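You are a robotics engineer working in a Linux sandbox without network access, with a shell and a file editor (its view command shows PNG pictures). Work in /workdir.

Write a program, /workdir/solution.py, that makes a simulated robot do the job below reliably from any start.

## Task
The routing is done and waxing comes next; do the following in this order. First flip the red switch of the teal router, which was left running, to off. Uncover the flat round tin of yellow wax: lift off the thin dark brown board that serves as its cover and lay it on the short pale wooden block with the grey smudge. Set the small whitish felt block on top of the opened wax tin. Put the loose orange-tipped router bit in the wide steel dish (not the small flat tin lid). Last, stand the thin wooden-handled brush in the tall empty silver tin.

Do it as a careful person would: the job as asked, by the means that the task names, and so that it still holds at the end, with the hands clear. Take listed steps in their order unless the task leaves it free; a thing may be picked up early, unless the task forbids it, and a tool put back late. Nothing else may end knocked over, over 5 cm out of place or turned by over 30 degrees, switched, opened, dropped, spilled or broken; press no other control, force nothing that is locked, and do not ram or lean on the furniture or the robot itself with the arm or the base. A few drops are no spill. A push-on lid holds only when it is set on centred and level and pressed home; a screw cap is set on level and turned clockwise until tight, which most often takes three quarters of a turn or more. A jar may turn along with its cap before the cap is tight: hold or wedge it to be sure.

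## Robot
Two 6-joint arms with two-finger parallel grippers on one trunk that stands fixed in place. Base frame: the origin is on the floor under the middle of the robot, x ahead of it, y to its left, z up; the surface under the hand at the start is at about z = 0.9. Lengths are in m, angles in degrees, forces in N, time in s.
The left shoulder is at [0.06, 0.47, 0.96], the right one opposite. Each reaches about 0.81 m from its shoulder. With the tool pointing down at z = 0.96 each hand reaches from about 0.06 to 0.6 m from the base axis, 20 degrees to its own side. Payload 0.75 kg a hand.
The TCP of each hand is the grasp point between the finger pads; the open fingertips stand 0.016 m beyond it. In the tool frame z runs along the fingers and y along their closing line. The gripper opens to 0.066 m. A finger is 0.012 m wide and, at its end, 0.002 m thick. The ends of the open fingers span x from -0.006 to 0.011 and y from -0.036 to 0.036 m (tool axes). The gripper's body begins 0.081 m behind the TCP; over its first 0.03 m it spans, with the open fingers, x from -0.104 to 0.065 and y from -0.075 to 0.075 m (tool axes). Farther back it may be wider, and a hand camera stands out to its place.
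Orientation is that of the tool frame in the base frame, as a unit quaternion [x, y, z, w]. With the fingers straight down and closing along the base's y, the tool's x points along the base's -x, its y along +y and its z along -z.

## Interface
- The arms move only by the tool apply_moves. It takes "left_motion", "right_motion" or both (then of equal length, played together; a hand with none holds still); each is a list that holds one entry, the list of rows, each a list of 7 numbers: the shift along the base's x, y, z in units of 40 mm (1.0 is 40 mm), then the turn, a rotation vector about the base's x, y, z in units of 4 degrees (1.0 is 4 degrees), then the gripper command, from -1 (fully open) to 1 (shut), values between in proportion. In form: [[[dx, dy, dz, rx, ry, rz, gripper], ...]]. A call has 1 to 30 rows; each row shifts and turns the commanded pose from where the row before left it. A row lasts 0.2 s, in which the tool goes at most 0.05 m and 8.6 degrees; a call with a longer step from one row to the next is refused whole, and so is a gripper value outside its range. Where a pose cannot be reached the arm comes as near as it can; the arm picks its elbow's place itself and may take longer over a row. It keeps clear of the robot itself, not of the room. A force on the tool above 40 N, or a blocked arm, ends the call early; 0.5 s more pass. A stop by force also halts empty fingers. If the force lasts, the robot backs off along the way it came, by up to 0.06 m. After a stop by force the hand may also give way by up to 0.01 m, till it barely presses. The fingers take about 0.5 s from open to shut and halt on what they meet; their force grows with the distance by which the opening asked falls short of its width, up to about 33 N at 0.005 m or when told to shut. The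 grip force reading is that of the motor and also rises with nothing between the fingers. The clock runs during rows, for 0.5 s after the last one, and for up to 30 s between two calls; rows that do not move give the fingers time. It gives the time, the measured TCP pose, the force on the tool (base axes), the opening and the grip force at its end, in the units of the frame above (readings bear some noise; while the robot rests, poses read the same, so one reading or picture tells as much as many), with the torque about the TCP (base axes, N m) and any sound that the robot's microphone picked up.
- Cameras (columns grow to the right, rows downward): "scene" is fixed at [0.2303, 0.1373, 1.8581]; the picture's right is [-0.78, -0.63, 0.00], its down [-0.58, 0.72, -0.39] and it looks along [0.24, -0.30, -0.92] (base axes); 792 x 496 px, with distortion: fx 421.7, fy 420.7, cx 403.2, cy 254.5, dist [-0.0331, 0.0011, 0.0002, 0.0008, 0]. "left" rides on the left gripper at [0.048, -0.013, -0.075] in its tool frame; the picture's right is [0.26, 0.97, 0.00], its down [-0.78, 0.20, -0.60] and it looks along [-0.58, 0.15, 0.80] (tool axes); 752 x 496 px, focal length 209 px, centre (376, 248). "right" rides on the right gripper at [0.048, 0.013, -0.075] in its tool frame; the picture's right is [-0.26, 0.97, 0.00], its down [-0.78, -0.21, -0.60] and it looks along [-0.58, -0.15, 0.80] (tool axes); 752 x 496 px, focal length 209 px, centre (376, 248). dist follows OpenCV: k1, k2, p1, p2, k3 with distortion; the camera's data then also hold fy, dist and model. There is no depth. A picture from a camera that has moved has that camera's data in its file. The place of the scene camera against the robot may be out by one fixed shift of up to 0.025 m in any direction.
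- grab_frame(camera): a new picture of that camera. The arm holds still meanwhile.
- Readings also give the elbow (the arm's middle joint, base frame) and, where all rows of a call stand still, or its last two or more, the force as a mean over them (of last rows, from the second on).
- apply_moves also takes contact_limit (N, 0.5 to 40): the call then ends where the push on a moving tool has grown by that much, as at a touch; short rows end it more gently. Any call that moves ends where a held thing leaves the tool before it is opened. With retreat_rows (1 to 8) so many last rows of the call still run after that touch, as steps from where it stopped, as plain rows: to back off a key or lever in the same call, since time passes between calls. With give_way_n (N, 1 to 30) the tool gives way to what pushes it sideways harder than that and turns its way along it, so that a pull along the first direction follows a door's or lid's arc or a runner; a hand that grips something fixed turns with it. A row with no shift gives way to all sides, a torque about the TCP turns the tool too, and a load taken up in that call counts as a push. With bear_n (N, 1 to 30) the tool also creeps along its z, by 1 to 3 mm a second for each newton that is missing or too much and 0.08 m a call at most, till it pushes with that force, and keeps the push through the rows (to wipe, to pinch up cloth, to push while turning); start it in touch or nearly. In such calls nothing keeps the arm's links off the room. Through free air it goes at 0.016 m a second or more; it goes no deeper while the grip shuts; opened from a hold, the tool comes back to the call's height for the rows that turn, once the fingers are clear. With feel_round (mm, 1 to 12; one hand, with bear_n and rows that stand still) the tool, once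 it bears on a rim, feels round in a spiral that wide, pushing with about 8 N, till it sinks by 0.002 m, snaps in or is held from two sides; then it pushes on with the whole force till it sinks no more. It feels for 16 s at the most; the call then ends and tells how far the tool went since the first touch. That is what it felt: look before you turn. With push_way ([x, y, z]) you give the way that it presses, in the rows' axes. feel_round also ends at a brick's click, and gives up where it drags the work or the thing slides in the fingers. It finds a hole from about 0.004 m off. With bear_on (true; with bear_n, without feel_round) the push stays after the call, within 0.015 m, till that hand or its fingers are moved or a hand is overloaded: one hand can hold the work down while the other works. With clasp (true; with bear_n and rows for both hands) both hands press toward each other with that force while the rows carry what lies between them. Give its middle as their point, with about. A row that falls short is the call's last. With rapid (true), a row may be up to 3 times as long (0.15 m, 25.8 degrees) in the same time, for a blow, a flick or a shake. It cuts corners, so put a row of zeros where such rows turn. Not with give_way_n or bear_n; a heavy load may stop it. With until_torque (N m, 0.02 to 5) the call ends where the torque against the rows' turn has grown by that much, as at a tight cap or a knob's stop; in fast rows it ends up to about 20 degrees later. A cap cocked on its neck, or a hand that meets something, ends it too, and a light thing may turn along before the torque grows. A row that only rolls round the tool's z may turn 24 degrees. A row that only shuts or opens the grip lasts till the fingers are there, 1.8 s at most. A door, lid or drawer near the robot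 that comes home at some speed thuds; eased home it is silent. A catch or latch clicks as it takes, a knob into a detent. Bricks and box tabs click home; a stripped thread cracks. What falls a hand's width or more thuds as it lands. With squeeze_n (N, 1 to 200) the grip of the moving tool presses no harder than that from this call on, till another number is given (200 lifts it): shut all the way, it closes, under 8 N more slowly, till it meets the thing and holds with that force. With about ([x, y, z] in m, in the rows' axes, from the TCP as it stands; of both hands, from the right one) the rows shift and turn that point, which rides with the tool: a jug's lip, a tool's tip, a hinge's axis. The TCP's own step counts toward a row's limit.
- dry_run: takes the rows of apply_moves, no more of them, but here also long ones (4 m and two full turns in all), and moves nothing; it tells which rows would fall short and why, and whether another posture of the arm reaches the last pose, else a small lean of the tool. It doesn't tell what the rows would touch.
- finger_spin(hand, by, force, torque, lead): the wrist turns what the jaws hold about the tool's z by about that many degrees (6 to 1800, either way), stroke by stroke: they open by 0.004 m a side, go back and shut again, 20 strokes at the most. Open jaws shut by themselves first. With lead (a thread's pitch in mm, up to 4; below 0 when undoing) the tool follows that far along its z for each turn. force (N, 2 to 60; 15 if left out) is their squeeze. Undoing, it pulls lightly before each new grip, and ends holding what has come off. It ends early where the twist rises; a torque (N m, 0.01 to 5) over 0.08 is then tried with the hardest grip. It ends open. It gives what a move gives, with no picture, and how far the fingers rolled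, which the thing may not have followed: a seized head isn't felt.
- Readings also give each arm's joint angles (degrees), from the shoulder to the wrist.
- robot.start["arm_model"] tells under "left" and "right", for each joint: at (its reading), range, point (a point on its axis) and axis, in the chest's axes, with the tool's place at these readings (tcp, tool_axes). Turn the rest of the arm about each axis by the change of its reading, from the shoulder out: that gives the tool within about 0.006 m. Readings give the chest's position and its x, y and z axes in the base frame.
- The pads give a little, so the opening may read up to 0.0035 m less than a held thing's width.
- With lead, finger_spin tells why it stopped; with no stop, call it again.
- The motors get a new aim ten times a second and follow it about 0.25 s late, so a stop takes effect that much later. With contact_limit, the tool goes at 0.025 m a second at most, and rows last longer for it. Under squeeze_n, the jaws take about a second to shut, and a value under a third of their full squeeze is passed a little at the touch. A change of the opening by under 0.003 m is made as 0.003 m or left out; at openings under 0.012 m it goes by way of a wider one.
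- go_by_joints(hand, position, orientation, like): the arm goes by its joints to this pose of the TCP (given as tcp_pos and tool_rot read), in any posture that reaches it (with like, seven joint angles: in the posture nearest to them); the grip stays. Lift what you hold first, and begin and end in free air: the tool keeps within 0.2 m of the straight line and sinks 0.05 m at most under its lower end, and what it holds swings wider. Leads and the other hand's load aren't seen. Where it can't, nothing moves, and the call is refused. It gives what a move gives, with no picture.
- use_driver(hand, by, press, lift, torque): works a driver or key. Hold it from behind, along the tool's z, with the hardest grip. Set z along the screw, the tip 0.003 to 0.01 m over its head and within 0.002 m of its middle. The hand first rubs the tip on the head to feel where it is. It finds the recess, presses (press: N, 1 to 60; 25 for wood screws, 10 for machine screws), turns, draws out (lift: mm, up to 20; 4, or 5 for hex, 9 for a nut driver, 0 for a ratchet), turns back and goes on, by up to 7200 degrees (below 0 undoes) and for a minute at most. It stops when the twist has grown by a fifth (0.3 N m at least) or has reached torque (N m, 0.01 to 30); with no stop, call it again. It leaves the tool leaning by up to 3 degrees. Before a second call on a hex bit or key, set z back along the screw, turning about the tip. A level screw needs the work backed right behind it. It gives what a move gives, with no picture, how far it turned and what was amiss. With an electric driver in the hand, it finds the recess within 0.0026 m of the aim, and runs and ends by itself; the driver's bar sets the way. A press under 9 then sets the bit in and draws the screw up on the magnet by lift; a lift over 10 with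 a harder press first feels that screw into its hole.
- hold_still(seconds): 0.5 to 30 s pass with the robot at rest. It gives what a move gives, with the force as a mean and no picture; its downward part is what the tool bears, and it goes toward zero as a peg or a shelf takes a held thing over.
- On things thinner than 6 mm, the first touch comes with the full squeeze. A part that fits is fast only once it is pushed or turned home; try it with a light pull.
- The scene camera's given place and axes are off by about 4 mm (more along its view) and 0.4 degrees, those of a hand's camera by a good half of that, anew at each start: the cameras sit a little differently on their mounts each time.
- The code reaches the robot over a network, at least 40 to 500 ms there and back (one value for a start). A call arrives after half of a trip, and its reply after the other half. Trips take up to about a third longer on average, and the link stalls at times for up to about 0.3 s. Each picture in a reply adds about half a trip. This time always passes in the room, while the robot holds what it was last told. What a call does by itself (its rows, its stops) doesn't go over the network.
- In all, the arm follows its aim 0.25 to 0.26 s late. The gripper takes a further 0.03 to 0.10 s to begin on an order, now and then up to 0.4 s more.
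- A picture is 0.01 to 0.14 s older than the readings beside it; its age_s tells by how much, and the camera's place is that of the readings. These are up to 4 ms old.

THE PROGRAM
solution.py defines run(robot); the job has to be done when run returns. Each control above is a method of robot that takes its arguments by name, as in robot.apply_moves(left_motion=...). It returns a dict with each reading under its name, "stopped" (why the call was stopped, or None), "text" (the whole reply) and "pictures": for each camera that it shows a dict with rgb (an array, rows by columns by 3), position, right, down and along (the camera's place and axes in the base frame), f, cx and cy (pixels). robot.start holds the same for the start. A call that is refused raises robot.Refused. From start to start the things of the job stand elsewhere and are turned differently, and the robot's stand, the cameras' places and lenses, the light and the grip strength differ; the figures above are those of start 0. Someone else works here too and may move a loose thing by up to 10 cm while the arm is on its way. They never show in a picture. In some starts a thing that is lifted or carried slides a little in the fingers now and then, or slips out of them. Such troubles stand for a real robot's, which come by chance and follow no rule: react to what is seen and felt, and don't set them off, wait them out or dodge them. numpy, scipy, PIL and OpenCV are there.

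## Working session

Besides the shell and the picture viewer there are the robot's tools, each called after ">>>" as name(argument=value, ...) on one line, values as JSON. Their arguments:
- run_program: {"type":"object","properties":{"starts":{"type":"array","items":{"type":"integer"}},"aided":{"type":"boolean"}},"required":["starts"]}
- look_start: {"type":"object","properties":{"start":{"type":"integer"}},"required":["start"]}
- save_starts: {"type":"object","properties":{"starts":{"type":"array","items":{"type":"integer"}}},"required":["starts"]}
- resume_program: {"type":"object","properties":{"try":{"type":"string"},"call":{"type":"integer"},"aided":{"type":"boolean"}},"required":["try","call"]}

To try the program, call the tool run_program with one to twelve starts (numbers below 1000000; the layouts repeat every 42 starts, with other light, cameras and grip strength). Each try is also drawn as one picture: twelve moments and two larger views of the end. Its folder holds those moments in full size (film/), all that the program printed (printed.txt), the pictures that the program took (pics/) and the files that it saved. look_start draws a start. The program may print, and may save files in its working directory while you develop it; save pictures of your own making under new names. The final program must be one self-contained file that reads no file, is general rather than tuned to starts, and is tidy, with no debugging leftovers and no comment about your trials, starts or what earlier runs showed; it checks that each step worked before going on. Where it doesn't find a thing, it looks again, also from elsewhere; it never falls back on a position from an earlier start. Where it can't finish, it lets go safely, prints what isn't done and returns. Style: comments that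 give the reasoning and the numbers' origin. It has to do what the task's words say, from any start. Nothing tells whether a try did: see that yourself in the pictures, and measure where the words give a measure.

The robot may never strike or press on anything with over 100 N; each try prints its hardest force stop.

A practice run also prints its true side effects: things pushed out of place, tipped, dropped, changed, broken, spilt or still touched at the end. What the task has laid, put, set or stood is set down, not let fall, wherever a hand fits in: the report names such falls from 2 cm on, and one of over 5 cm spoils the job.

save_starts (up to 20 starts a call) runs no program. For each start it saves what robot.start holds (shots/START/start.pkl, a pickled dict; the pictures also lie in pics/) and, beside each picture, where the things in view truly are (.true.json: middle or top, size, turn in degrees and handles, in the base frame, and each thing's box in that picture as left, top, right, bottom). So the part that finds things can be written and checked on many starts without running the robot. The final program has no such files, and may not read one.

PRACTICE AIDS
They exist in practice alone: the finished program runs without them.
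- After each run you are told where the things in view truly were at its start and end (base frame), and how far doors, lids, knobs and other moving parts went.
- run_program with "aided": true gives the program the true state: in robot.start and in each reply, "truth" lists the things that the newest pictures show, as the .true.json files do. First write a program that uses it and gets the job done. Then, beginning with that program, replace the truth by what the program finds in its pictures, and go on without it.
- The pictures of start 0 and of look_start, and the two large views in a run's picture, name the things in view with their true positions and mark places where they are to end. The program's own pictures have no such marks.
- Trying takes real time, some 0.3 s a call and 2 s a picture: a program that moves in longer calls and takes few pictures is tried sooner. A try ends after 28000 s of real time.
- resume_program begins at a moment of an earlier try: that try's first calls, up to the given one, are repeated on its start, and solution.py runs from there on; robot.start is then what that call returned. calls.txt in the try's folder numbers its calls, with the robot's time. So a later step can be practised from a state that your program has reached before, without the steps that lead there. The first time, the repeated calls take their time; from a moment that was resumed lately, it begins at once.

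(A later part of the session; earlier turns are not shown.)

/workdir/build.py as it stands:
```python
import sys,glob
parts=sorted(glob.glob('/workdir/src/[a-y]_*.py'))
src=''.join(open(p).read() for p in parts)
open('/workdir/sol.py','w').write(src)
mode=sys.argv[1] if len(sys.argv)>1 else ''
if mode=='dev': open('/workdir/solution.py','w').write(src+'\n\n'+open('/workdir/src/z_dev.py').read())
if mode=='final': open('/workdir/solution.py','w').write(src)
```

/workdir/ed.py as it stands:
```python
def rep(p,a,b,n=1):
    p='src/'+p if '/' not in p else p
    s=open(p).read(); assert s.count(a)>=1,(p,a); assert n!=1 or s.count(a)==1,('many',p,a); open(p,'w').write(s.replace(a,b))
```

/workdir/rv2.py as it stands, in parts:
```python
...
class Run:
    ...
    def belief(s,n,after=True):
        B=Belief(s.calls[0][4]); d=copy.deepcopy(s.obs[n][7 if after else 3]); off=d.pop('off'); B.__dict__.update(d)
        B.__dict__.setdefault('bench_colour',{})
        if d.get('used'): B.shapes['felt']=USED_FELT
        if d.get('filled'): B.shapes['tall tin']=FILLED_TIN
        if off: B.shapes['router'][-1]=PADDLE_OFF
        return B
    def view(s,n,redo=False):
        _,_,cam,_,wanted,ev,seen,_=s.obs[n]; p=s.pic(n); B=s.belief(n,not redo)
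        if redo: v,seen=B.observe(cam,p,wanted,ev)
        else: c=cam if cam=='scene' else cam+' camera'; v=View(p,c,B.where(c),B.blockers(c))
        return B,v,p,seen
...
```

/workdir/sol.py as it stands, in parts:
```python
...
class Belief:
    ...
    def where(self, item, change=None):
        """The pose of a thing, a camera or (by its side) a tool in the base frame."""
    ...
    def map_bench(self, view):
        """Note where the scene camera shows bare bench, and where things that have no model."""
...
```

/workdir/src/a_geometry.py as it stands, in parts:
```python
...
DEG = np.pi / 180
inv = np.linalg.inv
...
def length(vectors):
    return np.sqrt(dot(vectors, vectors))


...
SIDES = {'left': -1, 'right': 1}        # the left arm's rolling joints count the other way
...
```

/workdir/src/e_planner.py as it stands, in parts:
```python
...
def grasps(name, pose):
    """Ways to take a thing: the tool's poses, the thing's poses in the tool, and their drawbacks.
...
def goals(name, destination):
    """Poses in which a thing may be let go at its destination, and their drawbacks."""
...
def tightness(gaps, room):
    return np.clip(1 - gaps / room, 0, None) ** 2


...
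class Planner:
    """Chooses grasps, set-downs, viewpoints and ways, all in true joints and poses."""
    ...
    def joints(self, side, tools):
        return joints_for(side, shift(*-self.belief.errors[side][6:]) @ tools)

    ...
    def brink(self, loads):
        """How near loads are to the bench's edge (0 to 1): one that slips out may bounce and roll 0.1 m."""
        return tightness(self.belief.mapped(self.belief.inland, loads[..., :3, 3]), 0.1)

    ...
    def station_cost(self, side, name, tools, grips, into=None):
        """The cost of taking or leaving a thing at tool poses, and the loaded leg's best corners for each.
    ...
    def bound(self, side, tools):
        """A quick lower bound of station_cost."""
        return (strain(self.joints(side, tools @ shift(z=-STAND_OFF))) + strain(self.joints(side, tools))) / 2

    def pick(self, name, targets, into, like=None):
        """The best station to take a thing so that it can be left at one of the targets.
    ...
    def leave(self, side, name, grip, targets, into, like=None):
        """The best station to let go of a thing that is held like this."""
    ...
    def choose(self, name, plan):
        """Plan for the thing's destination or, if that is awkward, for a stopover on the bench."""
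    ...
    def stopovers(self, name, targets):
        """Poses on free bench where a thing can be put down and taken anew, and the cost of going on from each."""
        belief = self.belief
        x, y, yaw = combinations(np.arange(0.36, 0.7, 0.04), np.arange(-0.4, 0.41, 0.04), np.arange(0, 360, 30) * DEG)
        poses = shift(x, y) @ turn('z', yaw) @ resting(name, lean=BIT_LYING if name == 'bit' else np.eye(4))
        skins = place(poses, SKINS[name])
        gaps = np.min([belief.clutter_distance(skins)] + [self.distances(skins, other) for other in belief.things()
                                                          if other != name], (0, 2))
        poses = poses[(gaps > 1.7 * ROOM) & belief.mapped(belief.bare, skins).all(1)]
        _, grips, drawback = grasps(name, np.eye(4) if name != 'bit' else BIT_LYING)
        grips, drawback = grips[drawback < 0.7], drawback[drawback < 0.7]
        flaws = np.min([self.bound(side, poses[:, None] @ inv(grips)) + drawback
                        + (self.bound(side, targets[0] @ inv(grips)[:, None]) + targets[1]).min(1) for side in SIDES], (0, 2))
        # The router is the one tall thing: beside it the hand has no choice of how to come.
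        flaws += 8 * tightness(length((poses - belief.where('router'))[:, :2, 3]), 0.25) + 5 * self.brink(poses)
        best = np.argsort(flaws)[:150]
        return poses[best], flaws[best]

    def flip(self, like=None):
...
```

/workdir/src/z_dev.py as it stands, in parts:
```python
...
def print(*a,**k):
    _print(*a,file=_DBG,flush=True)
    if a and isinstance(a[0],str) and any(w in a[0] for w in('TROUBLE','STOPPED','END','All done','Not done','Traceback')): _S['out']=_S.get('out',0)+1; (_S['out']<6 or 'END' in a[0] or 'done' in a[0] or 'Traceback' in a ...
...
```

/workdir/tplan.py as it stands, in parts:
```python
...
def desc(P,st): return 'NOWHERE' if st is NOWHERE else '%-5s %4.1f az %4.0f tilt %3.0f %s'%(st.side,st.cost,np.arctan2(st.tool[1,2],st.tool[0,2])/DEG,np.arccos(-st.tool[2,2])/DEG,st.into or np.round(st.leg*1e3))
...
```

```bash
cd /workdir; cat src/f_arms.py src/g_job.py src/z_dev.py
```

```text
# ---------------------------------------------------------------- moving

class Trouble(Exception):
    """Something did not go as planned."""


ROW_UNITS = np.array([0.04] * 3 + [4 * DEG] * 3)
BRISK, STEADY, GENTLE = 0.75, 0.35, 0.14                # paces, as shares of the longest step a row may take


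def play_and_droop(joints):
    """How far short of its command friction stops each joint, and how far the arm's weight turns it on.

    Measured by stepping each joint to and fro. At the shoulder both grow with the wrist's reach.
    """
    reach = UPPER_ARM * np.sin(joints[1] + CRANK) + FOREARM * np.sin(joints[1] + joints[2])
    return np.array([[0.1, 0.48 + 1.45 * reach, 0.5, 0.12, 0.18, 0.1], [0, 3.1 * reach, 0.3, 0, 0, 0]]) * DEG


def row_share(steps):
    return np.maximum(length(steps[:, :3]) / 0.05, length(steps[:, 3:]) / (8.6 * DEG))


class Arms:
    """Turns ways in true joints into rows that make up for the joints' errors and play."""

    def __init__(self, robot, belief, planner):
        self.robot, self.belief, self.planner = robot, belief, planner
        self.slack = {side: np.zeros(6) for side in SIDES}      # where each command stands in the play, -1 to 1
        self.clicked = False
        self.jaws = {side: -1.0 for side in SIDES}

    def send(self, side, steps):
        rows = np.c_[steps / ROW_UNITS, np.full(len(steps), self.jaws[side])]
        reply = self.robot.apply_moves(**{side + '_motion': [rows.tolist()]})
        self.belief.read(reply)
        self.clicked |= 'click' in reply['text']
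        if reply['stopped']:
            self.slack[side] = np.zeros(6)
            raise Trouble(reply['stopped'])

    def set_jaws(self, side, opening):
        jaws = 1 - 2 * opening / WIDEST
        if jaws != self.jaws[side]:
            self.jaws[side] = jaws
            self.send(side, np.zeros((2, 6)))

    def follow(self, side, waypoints, pace):
        """Go through these joints, easing in and out."""
        corners = np.vstack([self.belief.joints[side], waypoints - self.belief.errors[side][:6]])
        way = np.vstack([np.linspace(a, b, 20, endpoint=False) for a, b in zip(corners, corners[1:])] + [corners[-1]])
        tools = tool_at(side, way)
        sizes = np.maximum(row_share(step_between(tools[:-1], tools[1:])), np.abs(np.diff(way, axis=0)).max(1) / (12 * DEG))
        marks = np.r_[0, np.cumsum(sizes + 1e-9)]
        count = int(marks[-1] / pace) + 3
        speeds = np.minimum(np.minimum(np.arange(count), np.arange(count)[::-1]) + 0.5, 2)
        way = np.stack([np.interp(np.r_[0, np.cumsum(speeds)] / speeds.sum(), marks / marks[-1], q) for q in way.T], -1)
        slack = [self.slack[side]]
        for step in np.diff(way, axis=0):       # a joint that turns back by 0.1 degrees has its play taken up
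            slack.append(np.clip(slack[-1] + 2 * step / (0.1 * DEG), -1, 1))
        play, droop = np.moveaxis([play_and_droop(joints) for joints in way], 1, 0)
        aims = tool_at(side, way + play * slack - droop)
        steps = step_between(aims[:-1], aims[1:])
        parts = np.ceil(row_share(steps) / 0.97 + 1e-9).astype(int)
        steps = np.repeat(steps / parts[:, None], parts, 0)
        self.slack[side] = slack[-1]
        for rows in np.array_split(steps, (len(steps) + 29) // 30):
            self.send(side, rows)

    def reach(self, side, tool, pace=GENTLE, within=0.002, tries=3):
        """Go straight to a tool pose, and correct what is left; returns how far off it stays."""
        for _ in range(tries):
            here = self.belief.where(side)
            if apart(here, tool) > within:
                joints = self.planner.joints(side, bend(here, np.outer([0.25, 0.5, 0.75, 1], step_between(here, tool))))
                if not smooth(np.vstack([self.belief.true_joints(side), joints])):
                    raise Trouble('the arm has no straight way there')
                self.follow(side, joints, pace)
            miss = apart(self.belief.where(side), tool)
            if miss > 0.012:        # more than friction explains: pushing on would only press harder
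                break
        return miss

    def press_till_click(self, side, lowest):
        """Move the command on downwards, about 5 N at a time, and a last time after the click; then take it back."""
        step, count = np.array([[0, 0, -0.0025, 0, 0, 0]] * 2), 0
        while count < 7 and self.belief.where(side)[2, 3] > lowest:
            count, done = count + 1, self.clicked
            self.send(side, step)
            if done:
                break
        self.send(side, -step * count)

    def travel(self, side, goal):
        """Go to these joints by a free way, with whatever the hand holds."""
        belief = self.belief
        if length((goal - belief.true_joints(side)) * SWING) > 0.004:
            waypoints, gap = self.planner.route(side, goal)
            if gap < -0.001:
                raise Trouble('no free way for the %s arm' % side)
            self.follow(side, waypoints, BRISK if gap > ROOM else STEADY)

    def park(self, *sides):
        for side in sides or SIDES:
            if length((PARK - self.belief.true_joints(side)) * SWING) > 0.06:
                self.travel(side, PARK)


# ---------------------------------------------------------------- the job

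OTHER = {'left': 'right', 'right': 'left'}
# Spots on the bench at which the hands look to survey it; the first of each side covers its half.
SURVEY = {side: [np.array([x, -sign * y, BENCH]) for x, y in [(0.5, 0.2), (0.42, 0), (0.62, 0.3), (0.6, 0.1), (0.4, 0.35)]]
          for side, sign in SIDES.items()}
ATTEMPTS = 8
CORNERED = 7        # a grasp that costs more than this has only a few millimetres to spare


class Job:
    def __init__(self, robot):
        self.robot = robot
        self.belief = Belief(robot.start)
        self.planner = Planner(self.belief)
        self.arms = Arms(robot, self.belief, self.planner)
        self.view = None
        self.drags = 0
        self.alarms = Counter()

    # ---- looking

    def look(self, camera, *wanted, everywhere=False):
        """Take a picture and learn from it; whether it shows the first of the wanted things."""
        picture = self.robot.grab_frame(camera=camera)['pictures'][camera]
        self.view, seen = self.belief.observe(camera, picture, wanted, everywhere)
        return bool(wanted) and wanted[0] in seen

    def go(self, side, joints):
        self.arms.park(OTHER[side])
        self.arms.travel(side, joints)

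    def look_at(self, side, point, *wanted, everywhere=False):
        joints = self.planner.viewpoint(side, point)
        if joints is None or self.belief.load(side):
            return False
        self.arms.set_jaws(side, WIDEST)
        self.go(side, joints)
        return self.look(side, *wanted, everywhere=everywhere)

    def overview(self, *wanted, everywhere=False):
        self.arms.park()
        seen = self.look('scene', *wanted, everywhere=everywhere)
        self.belief.map_bench(self.view)
        return seen

    def survey(self):
        """Find the things from above, and tie each arm to them by a look of its own."""
        self.overview(*SHAPES)
        self.find('router')
        for side in SIDES:
            self.look_at(side, SURVEY[side][0], *SHAPES)
        self.overview(*SHAPES)
        for name in SHAPES:         # all of them have to be steered round from the start
            self.find(name)
        return True

    def find(self, name):
        """Make sure that a thing's place is known: look round where it was, then all over the bench."""
        belief = self.belief
        if belief.knows(name):
            return
        if name in belief.poses:
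            point = belief.where(name)[:3, 3]
            for side in sorted(SIDES, key=lambda side: length(point - shoulder(side))):
                if self.look_at(side, point, name):
                    return
        if self.overview(name, everywhere=True):
            return
        for spots in zip(*SURVEY.values()):
            for side, point in zip(SIDES, spots):
                if self.look_at(side, point, name, everywhere=True):
                    return
        raise Trouble('the %s is nowhere to be seen' % name)

    def close_in(self, name, station, plan):
        """Go to just short of a station and look, planning anew till the plan holds from close by."""
        for _ in range(5):
            if station is NOWHERE:
                self.belief.missing.add(name)       # so that it is looked at anew
                raise Trouble('no hand can get at the %s' % name)
            side = station.side
            self.go(side, self.planner.joints(side, station.tool @ shift(z=-STAND_OFF)))
            self.arms.set_jaws(side, WIDEST)
            if not self.look(side, name):
                self.belief.refute(name)
                raise Trouble('the %s is not where it was' % name)
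            before, station = station, plan(station)
            if station.side == side and apart(station.tool, before.tool) < 0.015:
                return station
        raise Trouble('the %s does not keep still' % name)

    def home_in(self, name, station):
        """Come to 30 mm from a station and look once more; the station's tool pose as it then is."""
        pose = self.belief.where(name)
        self.arms.reach(station.side, station.tool @ shift(z=-0.03), STEADY, within=0.003, tries=2)
        if not self.look(station.side, name) or apart(self.belief.where(name), pose) > 0.012:
            raise Trouble('the %s has moved' % name)
        return self.belief.where(name) @ inv(pose) @ station.tool

    def back_off(self, side):
        """Draw the empty hand back along its fingers, as far as the arm allows, and open it."""
        tools = self.belief.where(side) @ shift(z=-STAND_OFF * np.array([1, 0.7, 0.4]))
        for tool in tools[np.isfinite(strain(self.planner.joints(side, tools)))][:1]:
            self.arms.reach(side, tool, STEADY, tries=1)
        self.arms.set_jaws(side, WIDEST)

    # ---- the switch

    def switch_is_off(self):
        """By the last picture: whether red shows where the paddle's end is when it is right down."""
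        self.view.blockers = [body for body in self.view.blockers if body[0] != 'router']
        end = PADDLE_OFF.spots[0][PADDLE_OFF.spots[0][:, 0] < -0.053]
        return (self.view.share_of('red', place(self.belief.where('router'), end)) or 0) > 0.6

    def switch_off(self):
        belief, arms = self.belief, self.arms
        self.find('router')
        station = self.close_in('router', self.planner.flip(), self.planner.flip)
        if self.switch_is_off():
            return True
        side = station.side
        arms.set_jaws(side, 0)
        tool = self.home_in('router', station)
        if arms.reach(side, tool) > 0.007:
            raise Trouble('the fingertips did not get over the switch')
        arms.clicked = False
        arms.reach(side, shift(*station.leg) @ tool, tries=1)
        # A stiff switch presses the router down on its springs, by up to 14 mm, before it goes over.
        arms.press_till_click(side, tool[2, 3] + station.leg[2] - 0.012)
        belief.shapes['router'][-1] = PADDLE_OFF
        self.back_off(side)
        return self.look(side, 'router') and self.switch_is_off()

    # ---- taking and leaving things

    def slide_out(self, name):
        """Slide a cornered thing into the open; False if there is no way to."""
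        def plan(like=None):
            return self.planner.drag(name, like)

        station = plan()
        if station is NOWHERE:
            return False
        self.drags += 1
        station = self.close_in(name, station, plan)
        self.arms.set_jaws(station.side, 0)
        tool = self.home_in(name, station)
        self.arms.reach(station.side, tool)
        pressed = shift(z=-0.007) @ tool         # the arm gives about 1 mm for each newton
        self.arms.follow(station.side, self.planner.joints(station.side, shift(*np.outer(station.leg, np.linspace(0, 1, 5))) @ pressed), GENTLE)
        self.belief.put(name, shift(*station.leg) @ self.belief.where(name), RESTING_SPREAD)
        self.back_off(station.side)
        self.look(station.side, name)
        return True

    def take(self, name):
        """Grip a thing and lift it; False if it had to be slid out of a corner first."""
        belief, arms, planner = self.belief, self.arms, self.planner

        def plan(like=None):
            return planner.choose(name, lambda targets, into: planner.pick(name, targets, into, like))

        station = plan()
        if station.cost > CORNERED + 4 * self.drags and name != 'bit' and self.slide_out(name):
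            return False
        station = self.close_in(name, station, plan)
        side = station.side
        arms.set_jaws(side, GAPE[name])
        tool = self.home_in(name, station)
        if arms.reach(side, tool) > 0.007:
            raise Trouble('the fingers did not get round the %s' % name)
        belief.handled.add(name)
        if name == 'felt':
            belief.shapes[name] = USED_FELT
        arms.set_jaws(side, 0)
        excess = belief.opening[side] - WIDTH[name]
        if not -0.007 < excess < 0.01:      # it reads up to 3.5 mm too small, and a thing held askew is wider
            raise Trouble('the fingers missed the %s' % name)
        hand, pose = belief.where(side), belief.where(name)
        if name == 'bit':       # round, so any spin will do: the one that has its y along the closing line
            pose = pose @ turn('z', np.arctan2(-pose[:3, 0] @ hand[:3, 1], pose[:3, 1] @ hand[:3, 1]))
        grip = inv(hand) @ pose
        spread = HELD_SPREAD + np.abs(step_between(grip, squared(grip))) / 2
        belief.put(name, hand @ (grip if excess > 0.0025 else squared(grip)), spread, side)
        for corner, pace in zip(station.leg, (GENTLE, STEADY)):
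            arms.reach(side, shift(*corner) @ tool, pace, tries=1)
        return True

    def watch(self, side, name, into):
        """Look at a load and where it is to go, from the hand or else from above; False if that is seen to be gone."""
        if into == 'bench':
            self.look(side, name)
        elif not self.look(side, into, name):
            self.look('scene', into)
        return into not in self.belief.missing

    def lower(self, name, station):
        """Bring a load to 12 mm over its place and look a last time; if that has gone, lift it again."""
        belief, arms, side = self.belief, self.arms, station.side
        near, far = (shift(*corner) @ station.tool for corner in station.leg)
        arms.reach(side, far, within=0.004, tries=2)
        free = arms.reach(side, near, within=0.003, tries=2) < 0.015
        # After three such alarms it is the hand's own shadow that deceives, and the earlier looks are trusted.
        if free and (station.into == 'bench' or self.alarms[station.into] >= 3):
            return True
        if free:
            place_before = belief.where(station.into)[:3, 3]
            if self.watch(side, name, station.into) and length(belief.where(station.into)[:3, 3] - place_before) < 0.015:
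                return True
            self.alarms[station.into] += 1
        arms.reach(side, far, STEADY, tries=1)
        return False

    def leave(self, name, choose):
        """Carry a held thing to where it is to go, following that if it is moved, and set it down."""
        belief, arms, planner = self.belief, self.arms, self.planner
        side = belief.holder[name]

        def plan(like=None):
            if belief.opening[side] < 0.003:
                raise Trouble('the %s has slipped out' % name)
            station = choose(name, lambda targets, into: planner.leave(side, name, belief.poses[name], targets, into, like))
            if station is NOWHERE:
                raise Trouble('the %s cannot be set down as it is held' % name)
            return station

        self.look(side, name)
        station = plan()
        if station.into != 'bench':
            self.go(side, planner.peek(station, name))
            if not self.watch(side, name, station.into):
                raise Trouble('the %s is not where it was' % station.into)
            station = plan(station)
        for _ in range(5):
            self.go(side, planner.joints(side, shift(*station.leg[1]) @ station.tool))
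            if not self.watch(side, name, station.into):
                raise Trouble('the %s has been moved' % station.into)
            before, station = station, plan(station)
            if apart(station.tool, before.tool) < 0.015 and self.lower(name, station):
                break
        else:
            raise Trouble('the %s cannot be brought down on the %s' % (name, station.into))
        # Aiming 2 mm too low sets the thing down for certain, with a few newtons.
        arms.reach(side, shift(z=-0.002) @ station.tool, within=0.006, tries=2)
        belief.put(name, belief.where(name), LOOSE_SPREAD)
        if station.into == 'tall tin':
            belief.shapes['tall tin'] = FILLED_TIN
        arms.set_jaws(side, GAPE[name])
        self.back_off(side)
        if not self.look(side, name):
            belief.missing.add(name)

    def in_place(self, name):
        """Whether a thing was seen, since it was let go, resting well inside its destination."""
        belief = self.belief
        if not belief.knows(name) or name in belief.holder or name not in belief.handled:
            return False
        pose, destination = belief.where(name), belief.where(DESTINATION[name])
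        x, y, z = (inv(destination) @ pose)[:3, 3]
        if name == 'board':
            return abs(x) < 0.05 and abs(y) < 0.018 and abs(z - 0.016) < 0.006
        if name == 'felt':
            return np.hypot(x, y) < 0.022 and abs(z - 0.025) < 0.008
        if name == 'bit':
            return np.hypot(x, y) < 0.06
        foot = (pose @ shift(-0.086) - destination)[:3, 3]
        return pose[2, 0] > 0.7 and length(foot[:2]) < 0.034 and foot[2] < -0.02

    def transfer(self, name):
        belief = self.belief
        self.overview(name, *SHAPES)
        self.find(name)
        if self.in_place(name):
            return True
        self.find(DESTINATION[name])
        if name in belief.holder or self.take(name):
            self.leave(name, self.planner.choose)
        return self.in_place(name)

    # ---- keeping at it

    def recover(self):
        """After trouble, free each hand that holds nothing, so that the step can begin anew."""
        belief, arms = self.belief, self.arms
        for side in SIDES:
            name = belief.load(side)
            if name and belief.opening[side] > 0.003:
                continue
            if name:        # it has slipped out, and lies somewhere below
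                belief.put(name, shift(*belief.where(name)[:2, 3]) @ RESTS[name][-1][0], RESTING_SPREAD)
                belief.missing.add(name)
            elif belief.opening[side] > 0.003 and arms.jaws[side] == 1:       # shut on something, where it lies
                arms.set_jaws(side, min(WIDEST, belief.opening[side] + 0.025))
            if self.planner.gaps(side, belief.true_joints(side), belief.opening[side]).min() < ROOM:
                self.back_off(side)
            arms.set_jaws(side, WIDEST)

    def persist(self, step, *details):
        """Do a step again and again till it tells that it has worked; whether it did."""
        troubled = False
        for attempt in range(ATTEMPTS):
            self.planner.whim = 0.5 * attempt
            try:
                if troubled:
                    self.recover()
                troubled = False
                if step(*details):
                    return True
            except (Trouble, self.robot.Refused) as trouble:
                print('Trouble:', trouble)
                troubled = True
        return False

    def clear_away(self):
        """Set down on the bench whatever is still held, and take the hands away."""
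        def on_the_bench(name, plan):
            return plan(self.planner.stopovers(name, goals(name, self.belief.where(DESTINATION[name]))), 'bench')

        self.recover()
        for name in filter(None, map(self.belief.load, SIDES)):
            self.leave(name, on_the_bench)
        self.arms.park()
        return True


def run(robot):
    job = Job(robot)
    steps = [('find the things', job.survey), ('switch the router off', job.switch_off)]
    steps += [('move the %s to the %s' % pair, job.transfer, pair[0]) for pair in DESTINATION.items()]
    # Later steps may have disturbed earlier ones, so each thing is looked at once more with the hands away.
    steps += [('check the %s' % name, job.transfer, name) for name in DESTINATION]
    while steps and job.persist(*steps[0][1:]):
        steps.pop(0)
    job.persist(job.clear_away)
    print('Not done: ' + ', '.join(step[0] for step in steps) if steps else 'All done.')
# ================= dev wrapper
import pickle, time, traceback
np.set_printoptions(precision=2, suppress=True, linewidth=220)
_TN={'router':'plunge router','board':'walnut scrap','wax tin':'open wax tin','block':'maple offcut','dish':'steel parts dish','tall tin':'brush tin','bit':'widest router bit','brush':'glue brush','felt':'hard felt block'}
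_print=print; _DBG=open('dbg.txt','w')
def print(*a,**k):
    _print(*a,file=_DBG,flush=True)
    if a and isinstance(a[0],str) and any(w in a[0] for w in('TROUBLE','STOPPED','END','All done','Not done','Traceback')): _S['out']=_S.get('out',0)+1; (_S['out']<6 or 'END' in a[0] or 'done' in a[0] or 'Traceback' in a[0]) and _print(*a)
_LOG=[]; _S={'n':0,'truth':{}, 't':0}
def _snap(B):
    d={k:copy.deepcopy(v) for k,v in B.__dict__.items() if k not in('shapes','clutter','bare','random','inland')}
    d['off']=B.shapes['router'][-1] is PADDLE_OFF; d['used']=B.shapes['felt'] is USED_FELT; d['filled']=B.shapes['tall tin'] is FILLED_TIN
    return d
class _Robot:
    def __init__(s,r): s.r=r; s.start=r.start; s.Refused=r.Refused
    def __getattr__(s,k):
        def f(**kw):
            r=getattr(s.r,k)(**kw); _S['n']+=1; _S['t']=r.get('t',_S['t'])
            if 'truth' in r: _S['truth']={x['name']:x for x in r['truth']}
            _LOG.append(('call',_S['n'],k,kw,{a:(b if a!='pictures' else {c:{u:v for u,v in p.items() if u!='rgb'} for c,p in b.items()}) for a,b in r.items()}))
            if r.get('stopped'): print('   STOPPED',_S['n'],r['stopped'][:80])
            extra=[l for l in r.get('text','').split('\n') if not l.startswith(('left','right','chest','t:','taken'))]
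            extra=[l for l in extra if not l.startswith('stop')]
            if extra: print('   TEXT',_S['n'],extra)
            return r
        return f
_observe=Belief.observe
def _obs(B,camera,picture,wanted=(),everywhere=False):
    sn=_snap(B); t=time.process_time(); old={n:B.where(n) for n in B.things()}
    view,seen=_observe(B,camera,picture,wanted,everywhere)
    _LOG.append(('obs',_S['n'],camera,sn,wanted,everywhere,seen,_snap(B)))
    o=''
    for n in SHAPES:
        if n in B.poses and (n in wanted or n in B.holder):
            m,sh=view.match(n,B.shapes[n],B.where(n)); x=_S['truth'].get(_TN[n]); mv=apart(old[n],B.where(n))*1e3 if n in old else 99
            if len(wanted)>3 and n in seen and mv<10 and n!=wanted[0] and (not x or length((B.where(n)[:3,3]-x['centre'])[:2])<.008): continue
            if len(wanted)>3 and sh<.15 and n not in B.missing: continue
            e=np.round((B.where(n)[:3,3]-x['centre']+[0,0,.105*(n=='router')])*1e3).astype(int) if x else ''
            o+=f" {n}{'' if n in seen else '?'}{'!' if n in B.missing else ''} {m:.2f}/{sh:.1f} mv{mv:.0f} e{e}"
    print(f"{_S['n']:3d} t{_S['t']:.0f} look {camera} {time.process_time()-t:.1f}s",o,'UNKNOWN %s'%[n for n in SHAPES if n not in B.poses] if len(B.things())<9 else '',flush=True)
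    return view,seen
Belief.observe=_obs
_reach=Arms.reach
def _rch(A,side,tool,*a,**k):
    n=_S['n']; m=_reach(A,side,tool,*a,**k); e=step_between(tool,A.belief.where(side))
    print(f"{_S['n']:3d}   reach x{_S['n']-n} miss {m*1e3:.1f}",np.round(e[:3]*1e3,1),'F',_LOG[-1][4].get(side+'_contact_force') if _LOG[-1][0]=='call' else '')
    return m
Arms.reach=_rch
_jaws=Arms.set_jaws
def _jw(A,side,o):
    n=_S['n']; _jaws(A,side,o)
    if _S['n']>n and o==0: print(f"{_S['n']:3d}   shut {A.belief.opening[side]*1e3:.1f}")
Arms.set_jaws=_jw
def _desc(P,st): return 'NOWHERE' if st is NOWHERE else '%s cost %.1f az %.0f tilt %.0f q %s into %s leg %s'%(st.side,st.cost,np.arctan2(st.tool[1,2],st.tool[0,2])/DEG,np.arccos(-st.tool[2,2])/DEG,np.round(P.joints(st.side,st.tool)/DEG).astype(int),st.into,np.round(np.reshape(st.leg,(-1,3))[-1]*1e3).astype(int))
def _wrap(k):
    f=getattr(Planner,k)
    def g(P,*a,**kw):
        t=time.process_time(); _S['d']=_S.get('d',0)+1
        try: r=f(P,*a,**kw)
        finally: _S['d']-=1
        if not _S['d']:
            if k=='route': print(f"{_S['n']:3d}   route {a[0]} gap {r[1]*1e3:.0f} {time.process_time()-t:.1f}s")
            else: print(f"{_S['n']:3d} {k} {a[0] if k=='pick' else ''} {_desc(P,r)} {time.process_time()-t:.1f}s")
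        return r
    setattr(Planner,k,g)
for _k in('pick','leave','flip','route','drag'): _wrap(_k)
_tinit=Trouble.__init__
def _ti(s,*a):
    if 'stopped' not in a[0]: print(f"{_S['n']:3d} TROUBLE",*a)
    _tinit(s,*a)
Trouble.__init__=_ti
_run=run
def run(robot):
    t=time.time(); st=robot.start
    _LOG.append(('call',0,'start',{},{a:(b if a!='pictures' else {c:{u:v for u,v in p.items() if u!='rgb'} for c,p in b.items()}) for a,b in st.items()}))
    try: _run(_Robot(robot))
    except Exception: print(traceback.format_exc())
    finally:
        pickle.dump(_LOG,open('log.pkl','wb')); print('END sim %.0f real %.0f cpu %.0f'%(_S['t'],time.time()-t,time.process_time()))
```

```bash
cd /workdir; export OMP_NUM_THREADS=1; cat rv2.py | head -80; cat tplan.py; cat d dd; ls runs | tail -30
```

```text
"""rv2.py run n1,n2,.. [redo] [crop name] : draw belief after those looks"""
import sys,pickle,glob,json,time
from sol import *
from PIL import Image
np.set_printoptions(precision=2,suppress=True,linewidth=220)
TN={'router':'plunge router','board':'walnut scrap','wax tin':'open wax tin','block':'maple offcut','dish':'steel parts dish','tall tin':'brush tin','bit':'widest router bit','brush':'glue brush','felt':'hard felt block'}
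def rundir(r): return r if '/' in r else glob.glob('runs/%03d_start%s'%(int(r.split('.')[0]),r.split('.')[1]))[0]
class Run:
    def __init__(s,r):
        s.dir=rundir(r); s.log=pickle.load(open(s.dir+'/log.pkl','rb'))
        s.calls={e[1]:e for e in s.log if e[0]=='call'}; s.obs={e[1]:e for e in s.log if e[0]=='obs'}
        s.files=dict(zip([n for n,e in s.calls.items() if e[2]=='grab_frame'],[f for f in sorted(glob.glob(s.dir+'/pics/*.png'),key=lambda f:int(f.split('/')[-1].split('_')[0])) if '/000_' not in f]))
    def pic(s,n):
        (c,p),=s.calls[n][4]['pictures'].items(); p=dict(p); p['rgb']=np.array(Image.open(s.files[n]).convert('RGB')); return p
    def truth(s,n): return {x['name']:x for x in s.calls[n][4].get('truth',[])}
    def belief(s,n,after=True):
        B=Belief(s.calls[0][4]); d=copy.deepcopy(s.obs[n][7 if after else 3]); off=d.pop('off'); B.__dict__.update(d)
        B.__dict__.setdefault('bench_colour',{})
        if d.get('used'): B.shapes['felt']=USED_FELT
        if d.get('filled'): B.shapes['tall tin']=FILLED_TIN
        if off: B.shapes['router'][-1]=PADDLE_OFF
        return B
    def view(s,n,redo=False):
        _,_,cam,_,wanted,ev,seen,_=s.obs[n]; p=s.pic(n); B=s.belief(n,not redo)
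        if redo: v,seen=B.observe(cam,p,wanted,ev)
        else: c=cam if cam=='scene' else cam+' camera'; v=View(p,c,B.where(c),B.blockers(c))
        return B,v,p,seen
def draw(B,view,pic,seen=(),sc=1,gain=1):
    im=cv2.resize(np.ascontiguousarray(np.clip(255*(pic['rgb'][:,:,::-1]/255.)**(1/gain),0,255).astype(np.uint8)),None,fx=sc,fy=sc,interpolation=cv2.INTER_CUBIC)
    for n in B.things():
        P,T,sh=view.outline(n,B.shapes[n],B.where(n))
        col=(0,0,255) if n in B.missing else (0,255,0) if n in seen else (0,255,255)
        for q in view.pixels(place(B.where(n),P))*sc: cv2.circle(im,(int(q[0]),int(q[1])),1 if sc>1 else 0,col,-1)
    return im
if __name__=='__main__':
    ims=[]; redo='redo' in sys.argv; crop=sys.argv[sys.argv.index('crop')+1] if 'crop' in sys.argv else None
    for a in sys.argv[1].split('+'):
        r,ns=a.split(':'); R=Run(r)
        for n in map(int,ns.split(',')):
            B,v,p,seen=R.view(n,redo); sc=2 if crop else 1; im=draw(B,v,p,seen,sc,1.3)
            if crop:
                pt=place(B.where('router'),np.array([[-.045,0,.135]])) if crop=='switch' else B.where(crop)[None,:3,3]
                c=np.clip(v.pixels(pt)[0]*sc,200,v.size*sc-200).astype(int); im=im[c[1]-200:c[1]+200,c[0]-200:c[0]+200].copy()
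            else: im=cv2.resize(im,(640,int(640*im.shape[0]/im.shape[1])),interpolation=cv2.INTER_AREA); im=cv2.copyMakeBorder(im,0,423-im.shape[0],0,0,0)
            cv2.putText(im,f'{r}:{n}',(4,16),0,.55,(255,255,255),1); ims.append(im)
    nc=min(len(ims),3 if crop else 2)
    while len(ims)%nc: ims.append(ims[0]*0)
    cv2.imwrite('v/a.png',np.vstack([np.hstack(ims[i:i+nc]) for i in range(0,len(ims),nc)]))
from tp import *
def desc(P,st): return 'NOWHERE' if st is NOWHERE else '%-5s %4.1f az %4.0f tilt %3.0f %s'%(st.side,st.cost,np.arctan2(st.tool[1,2],st.tool[0,2])/DEG,np.arccos(-st.tool[2,2])/DEG,st.into or np.round(st.leg*1e3))
def world(s):
    B=Belief(load(s)); T=truth(s)
    for n in T: B.put(n,T[n],RESTING_SPREAD)
    B.bare[:]=True; B.bare[:,:int((T['router'][0,3]-.25-MAP_CORNER[0])/MAP_CELL)]=False
    B.inland=ndimage.distance_transform_edt(B.bare)*MAP_CELL
    for side in SIDES: B.joints[side]=PARK
    return B
def sim(B,P,n,show):
    dn=DESTINATION[n]; drags=0
    for k in range(4):
        t=time.time(); st=P.choose(n,lambda tg,into:P.pick(n,tg,into)); o=f'{n:5s} pick {desc(P,st)} {time.time()-t:.1f}s'
        if st.cost>CORNERED+4*drags and n!='bit':
            t=time.time(); d=P.drag(n); o+=f' DRAG {desc(P,d)} {time.time()-t:.1f}s'
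            if d is not NOWHERE: show(o); drags+=1; B.put(n,shift(*d.leg)@B.where(n),RESTING_SPREAD); continue
        if st is NOWHERE: show(o); return
        pose=B.where(n); hand=st.tool
        if n=='bit': pose = pose @ turn('z', np.arctan2(-pose[:3, 0] @ hand[:3, 1], pose[:3, 1] @ hand[:3, 1]))
        grip=squared(inv(hand)@pose); g=P.gaps(st.side,P.joints(st.side,st.tool),GAPE[n],None,None,('bench',n,'wax tin' if n=='board' else ''))[2:].min()
        lv=P.choose(n,lambda tg,into:P.leave(st.side,n,grip,tg,into)); o+=f' leg {np.round(st.leg[1]*1e3)} inl {B.mapped(B.inland,pose[:3,3]+st.leg[1])*1e3:.0f} gap {g*1e3:.0f} | leave {desc(P,lv)}'
        if st.cost>4.5 or B.mapped(B.inland,pose[:3,3])<.04 or k or lv.into!=dn: show(o)
        B.put(n,lv.tool@grip,RESTING_SPREAD)
        if lv.into==dn: return
if __name__=='__main__':
  for s in eval(sys.argv[1]):
    B=world(s); P=Planner(B); f=P.flip()
    if f.cost>1.5: print(s,'flip',desc(P,f))
    for n in DESTINATION: sim(B,P,n,lambda o:print(s,o,flush=True))
#!/bin/bash
r=$(ls -d /workdir/runs/$(printf %03d $((10#${1%.*})))_start${1#*.})
awk -v a=$2 -v b=$3 '$1+0>=a && $1+0<=b' $r/dbg.txt | grep -v " route " | cut -c1-${4:-190}
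#!/bin/bash
# dd run.start a b keep-name : dbg lines with only that thing's matches
./d $1 $2 $3 400 | python3 -c "
import sys,re
for l in sys.stdin:
    for n in ['board','wax tin','block','dish','tall tin','felt','router','brush','bit']:
        if n not in '$4': l=re.sub(n+r'[?!]* [0-9./]+ mv[0-9]+ e(\[[^]]*\])? ?','',l)
    l=re.sub(r' F \[.*','',re.sub(r' +',' ',l))
    print(l.rstrip()[:150])"
007_start5
008_start5
009_start0
009_start1
009_start18
009_start4
010_start0
010_start1
010_start13
010_start22
010_start26
010_start32
011_start13
011_start2
011_start3
011_start5
011_start6
011_start7
011_start8
011_start9
012_start10
012_start11
012_start12
012_start14
012_start15
012_start16
012_start17
012_start19
012_start20
012_start7
```

```bash
cd /workdir; export OMP_NUM_THREADS=1; ./d 12.20 95 130 170
```

```text
 96 t177 look right 0.7s  bit 0.51/1.0 mv14 e[ 5 -4 -4] 
 98 t182 look scene 0.9s  tall tin 0.83/1.0 mv0 e[ 8 -4  0] brush 0.76/1.0 mv1 e[ 6 -1  0] 
 98 pick brush right cost 2.1 az 60 tilt 40 q [ 49  44  59  11  39 -16] into tall tin leg [ 0  0 62] 0.1s
100 t189 look right 1.6s  brush 0.74/1.0 mv56 e[ 5 -3  0] 
100 pick brush right cost 9.5 az 60 tilt 56 q [ 49  50  55  26  22 -31] into tall tin leg [ 0  0 62] 0.0s
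100 pick brush right cost 12.9 az 60 tilt 56 q [ 49  50  55  26  22 -31] into bench leg [ 0  0 62] 0.2s
102 t192 look right 1.5s  brush?! 0.15/1.0 mv0 e[-17 -32   0] 
102 TROUBLE the brush is not where it was
104 t200 look scene 2.2s  tall tin 0.83/1.0 mv0 e[ 7 -4  0] brush 0.74/1.0 mv39 e[ 6 -1  0] 
104 pick brush NOWHERE 0.0s
104 pick brush NOWHERE 0.0s
104 drag  left cost 5.8 az 20 tilt 30 q [ 39  39  64 -29  63  69] into None leg [-92 -92   0] 0.7s
107 t212 look left 0.2s  brush 0.75/1.0 mv1 e[ 6 -2  0] 
107 drag  left cost 5.6 az 20 tilt 30 q [ 39  39  64 -29  63  69] into None leg [-92 -92   0] 0.3s
108   shut 0.0
109   reach x1 miss 3.0 [-2.4  0.1 -0.3] F [3.7, -4.2, 6.5]
110 t216 look left 0.2s  brush 0.65/0.5 mv0 e[ 5 -2  0] 
113   reach x3 miss 11.2 [ 2.6 -2.   9.3] F [6.2, -7.4, 20.3]
115   reach x1 miss 60.0 [-33.4 -25.8 -36.5] F [-0.8, 3.3, -8.8]
117 t229 look left 1.4s  brush?! 0.16/1.0 mv17 e[-75 -85  -3] 
120 t241 look scene 2.2s  tall tin 0.83/1.0 mv0 e[ 6 -5  0] brush 0.65/1.0 mv125 e[ 6  0 -3] 
120 pick brush NOWHERE 0.0s
120 pick brush NOWHERE 0.0s
120 drag  left cost 6.0 az 20 tilt 30 q [ 39  39  64 -29  63  69] into None leg [-92 -92   0] 0.7s
123 t253 look left 0.2s  brush 0.67/1.0 mv5 e[ 7 -4 -3] 
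123 drag  left cost 7.1 az 20 tilt 30 q [ 39  40  63 -29  64  69] into None leg [-92 -92   0] 0.7s
124   shut 0.0
125   reach x1 miss 1.6 [-1.2  0.3 -0.4] F [-18.4, 15.2, -2.3]
126 t258 look left 1.5s  brush 0.60/0.6 mv1 e[ 7 -4 -3] 
129   reach x3 miss 2.3 [1.1 0.1 1.7] F [-6.6, 7.0, 3.3]
```

```bash
cd /workdir; export OMP_NUM_THREADS=1; python3 build.py dev >/dev/null; python3 rv2.py 12.20:107,110,117,126 && echo ok; ./d 12.20 129 175 150
```

```text
ok
129   reach x3 miss 2.3 [1.1 0.1 1.7] F [-6.6, 7.0, 3.3]
131   reach x1 miss 23.3 [-14.1 -10.9 -12.5] F [-0.5, 3.8, -8.6]
133 t272 look left 1.5s  brush 0.60/1.0 mv147 e[12  6 -3] 
135 t279 look scene 0.9s  tall tin 0.82/1.0 mv0 e[ 6 -5  0] brush 0.64/1.0 mv9 e[ 6  0 -3] 
135 pick brush NOWHERE 0.0s
135 pick brush NOWHERE 0.0s
135 drag  left cost 9.2 az -40 tilt 15 q [ 27  44  52   3  70 -13] into None leg [18 68  0] 1.8s
137 t286 look left 1.6s  brush 0.60/0.9 mv8 e[ 5 -7 -2] 
137 drag  left cost 8.5 az -40 tilt 15 q [ 28  45  50   3  71 -13] into None leg [26 97  0] 1.4s
138   shut 0.0
140   reach x2 miss 0.8 [-0.4 -0.1  0.1] F [-26.0, 13.1, -6.0]
141 t294 look left 1.6s  brush 0.59/0.9 mv2 e[ 5 -8 -3] 
142   reach x1 miss 16.9 [ 2.5 -0.1 15.4] F [-20.5, 12.2, 5.8]
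144   reach x1 miss 25.7 [ -2.8   1.2 -23.6] F [-2.4, 0.2, -9.3]
146 t305 look left 1.5s  brush?! 0.01/0.6 mv0 e[34 79  0] 
149 t316 look scene 2.2s  tall tin 0.82/1.0 mv0 e[ 6 -5  0] brush 0.74/1.0 mv89 e[ 5 -2  0] 
149 pick brush NOWHERE 0.0s
149 pick brush NOWHERE 0.0s
149 drag  left cost 8.5 az 20 tilt 30 q [  39   40   62  -28   64 -112] into None leg [-35 -20   0] 1.4s
153 t334 look left 0.2s  brush 0.87/1.0 mv1 e[ 6 -2  0] 
153 drag  left cost 7.0 az 20 tilt 30 q [  39   40   62  -28   64 -112] into None leg [-92 -92   0] 0.7s
154   shut 0.0
156   reach x2 miss 1.6 [1.  0.9 0.1] F [-19.0, 14.2, -2.6]
157 t340 look left 0.2s  brush 0.93/0.5 mv1 e[ 6 -3  0] 
160   reach x3 miss 8.9 [ 1.4 -0.8  7.9] F [2.3, -5.7, 21.7]
162   reach x1 miss 52.6 [-28.7 -21.8 -32.7] F [-0.7, 3.2, -8.8]
164 t353 look left 1.4s  brush?! 0.12/0.7 mv16 e[-73 -92   0] 
168 t370 look scene 2.2s  brush 0.74/1.0 mv123 e[ 4 -1  0] 
168 pick brush NOWHERE 0.0s
168 pick brush NOWHERE 0.0s
168 drag  left cost 7.9 az 0 tilt 30 q [ 36  35  72 -23  51 -43] into None leg [-92 -92   0] 1.1s
171 t384 look left 0.2s  brush 0.75/1.0 mv1 e[ 5 -1  0] 
171 drag  left cost 8.0 az 0 tilt 30 q [ 36  35  71 -23  51 -43] into None leg [-92 -92   0] 1.0s
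172   shut 0.0
173   reach x1 miss 2.7 [-0.   0.4  2.4] F [-16.5, 12.1, -1.5]
174 t388 look left 0.1s  brush 0.89/0.5 mv1 e[ 5 -1  0] 
```

View /workdir/v/a.png

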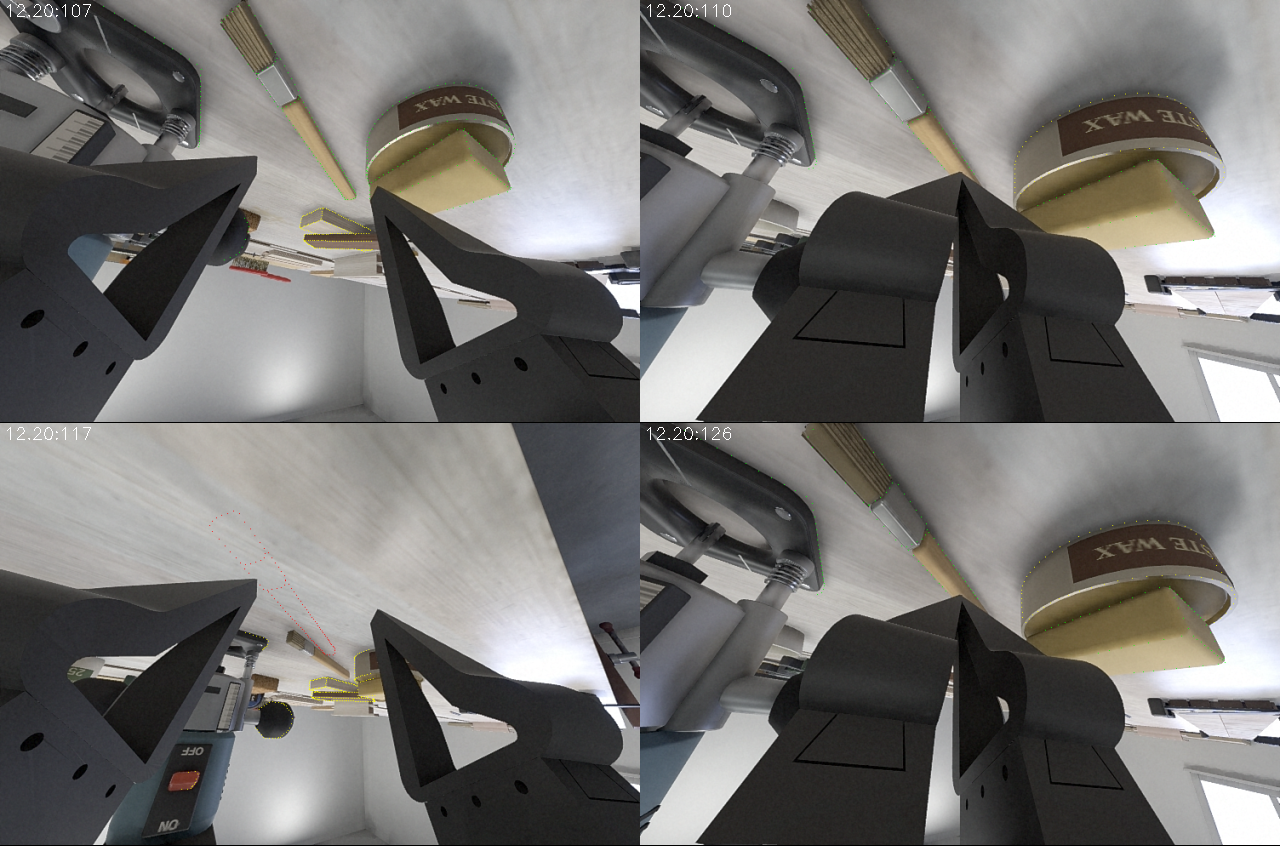

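```bash
cd /workdir; export OMP_NUM_THREADS=1; python3 - <<'E'
from ed import rep
rep('e_planner.py','''        flaws = np.min([self.bound(side, poses[:, None] @ inv(grips)) + drawback
                        + (self.bound(side, targets[0] @ inv(grips)[:, None]) + targets[1]).min(1) for side in SIDES], (0, 2))
        # The router is the one tall thing: beside it the hand has no choice of how to come.
        flaws += 8 * tightness(length((poses - belief.where('router'))[:, :2, 3]), 0.25) + 5 * self.brink(poses)
        best = np.argsort(flaws)[:150]
        return poses[best], flaws[best]
''','''        access = {side: self.bound(side, poses[:, None] @ inv(grips)) + drawback for side in SIDES}
        flaws = np.min([access[side] + (self.bound(side, targets[0] @ inv(grips)[:, None]) + targets[1]).min(1)
                        for side in SIDES], (0, 2))
        # The router is the one tall thing: beside it the hand has no choice of how to come.
        flaws += 8 * tightness(length((poses - belief.where('router'))[:, :2, 3]), 0.25) + 5 * self.brink(poses)
        # Either hand may be the one that brings it, so each gets its share of places that it reaches well.
        best = np.unique([np.argsort(flaws + np.median(access[side], 1).clip(0, 5))[:100] for side in SIDES])
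        return poses[best], flaws[best]
''')
E
python3 build.py dev; cat > t1.py <<'E'
from rv2 import *
from tplan import desc
R=Run('12.20'); B,v,p,seen=R.view(104); B.map_bench(v); P=Planner(B)
n='brush'
print(B.where(n)[:3,3], B.where('tall tin')[:3,3], B.where('router')[:3,3])
t=time.time(); st=P.choose(n,lambda tg,into:P.pick(n,tg,into)); print(desc(P,st),time.time()-t)
tg=goals(n,B.where('tall tin')); so=P.stopovers(n,tg); print(len(so[0]),np.sort(so[1])[[0,10,50,-1]])
for side in SIDES:
    tools,grips,costs=grasps(n,B.where(n)); ok=np.isfinite(P.bound(side,tools)); print(side,ok.sum())
    if ok.any():
        c,l=P.station_cost(side,n,tools[ok],grips[ok]); o=np.argsort(c+costs[ok])[:5]
        for i in o: print(c[i],costs[ok][i],np.round(P.joints(side,tools[ok][i])/DEG),l[i][1], desc(P,P.leave(side,n,grips[ok][i],so,'bench')) if np.isfinite(c[i]) else '')
E
python3 t1.py
```

```text
[0.57 0.18 0.9 ] [ 0.7  -0.18  0.94] [0.61 0.05 0.9 ]
NOWHERE 0.08779358863830566
115 [0.3  0.54 1.46 6.33]
left 0
right 0
```

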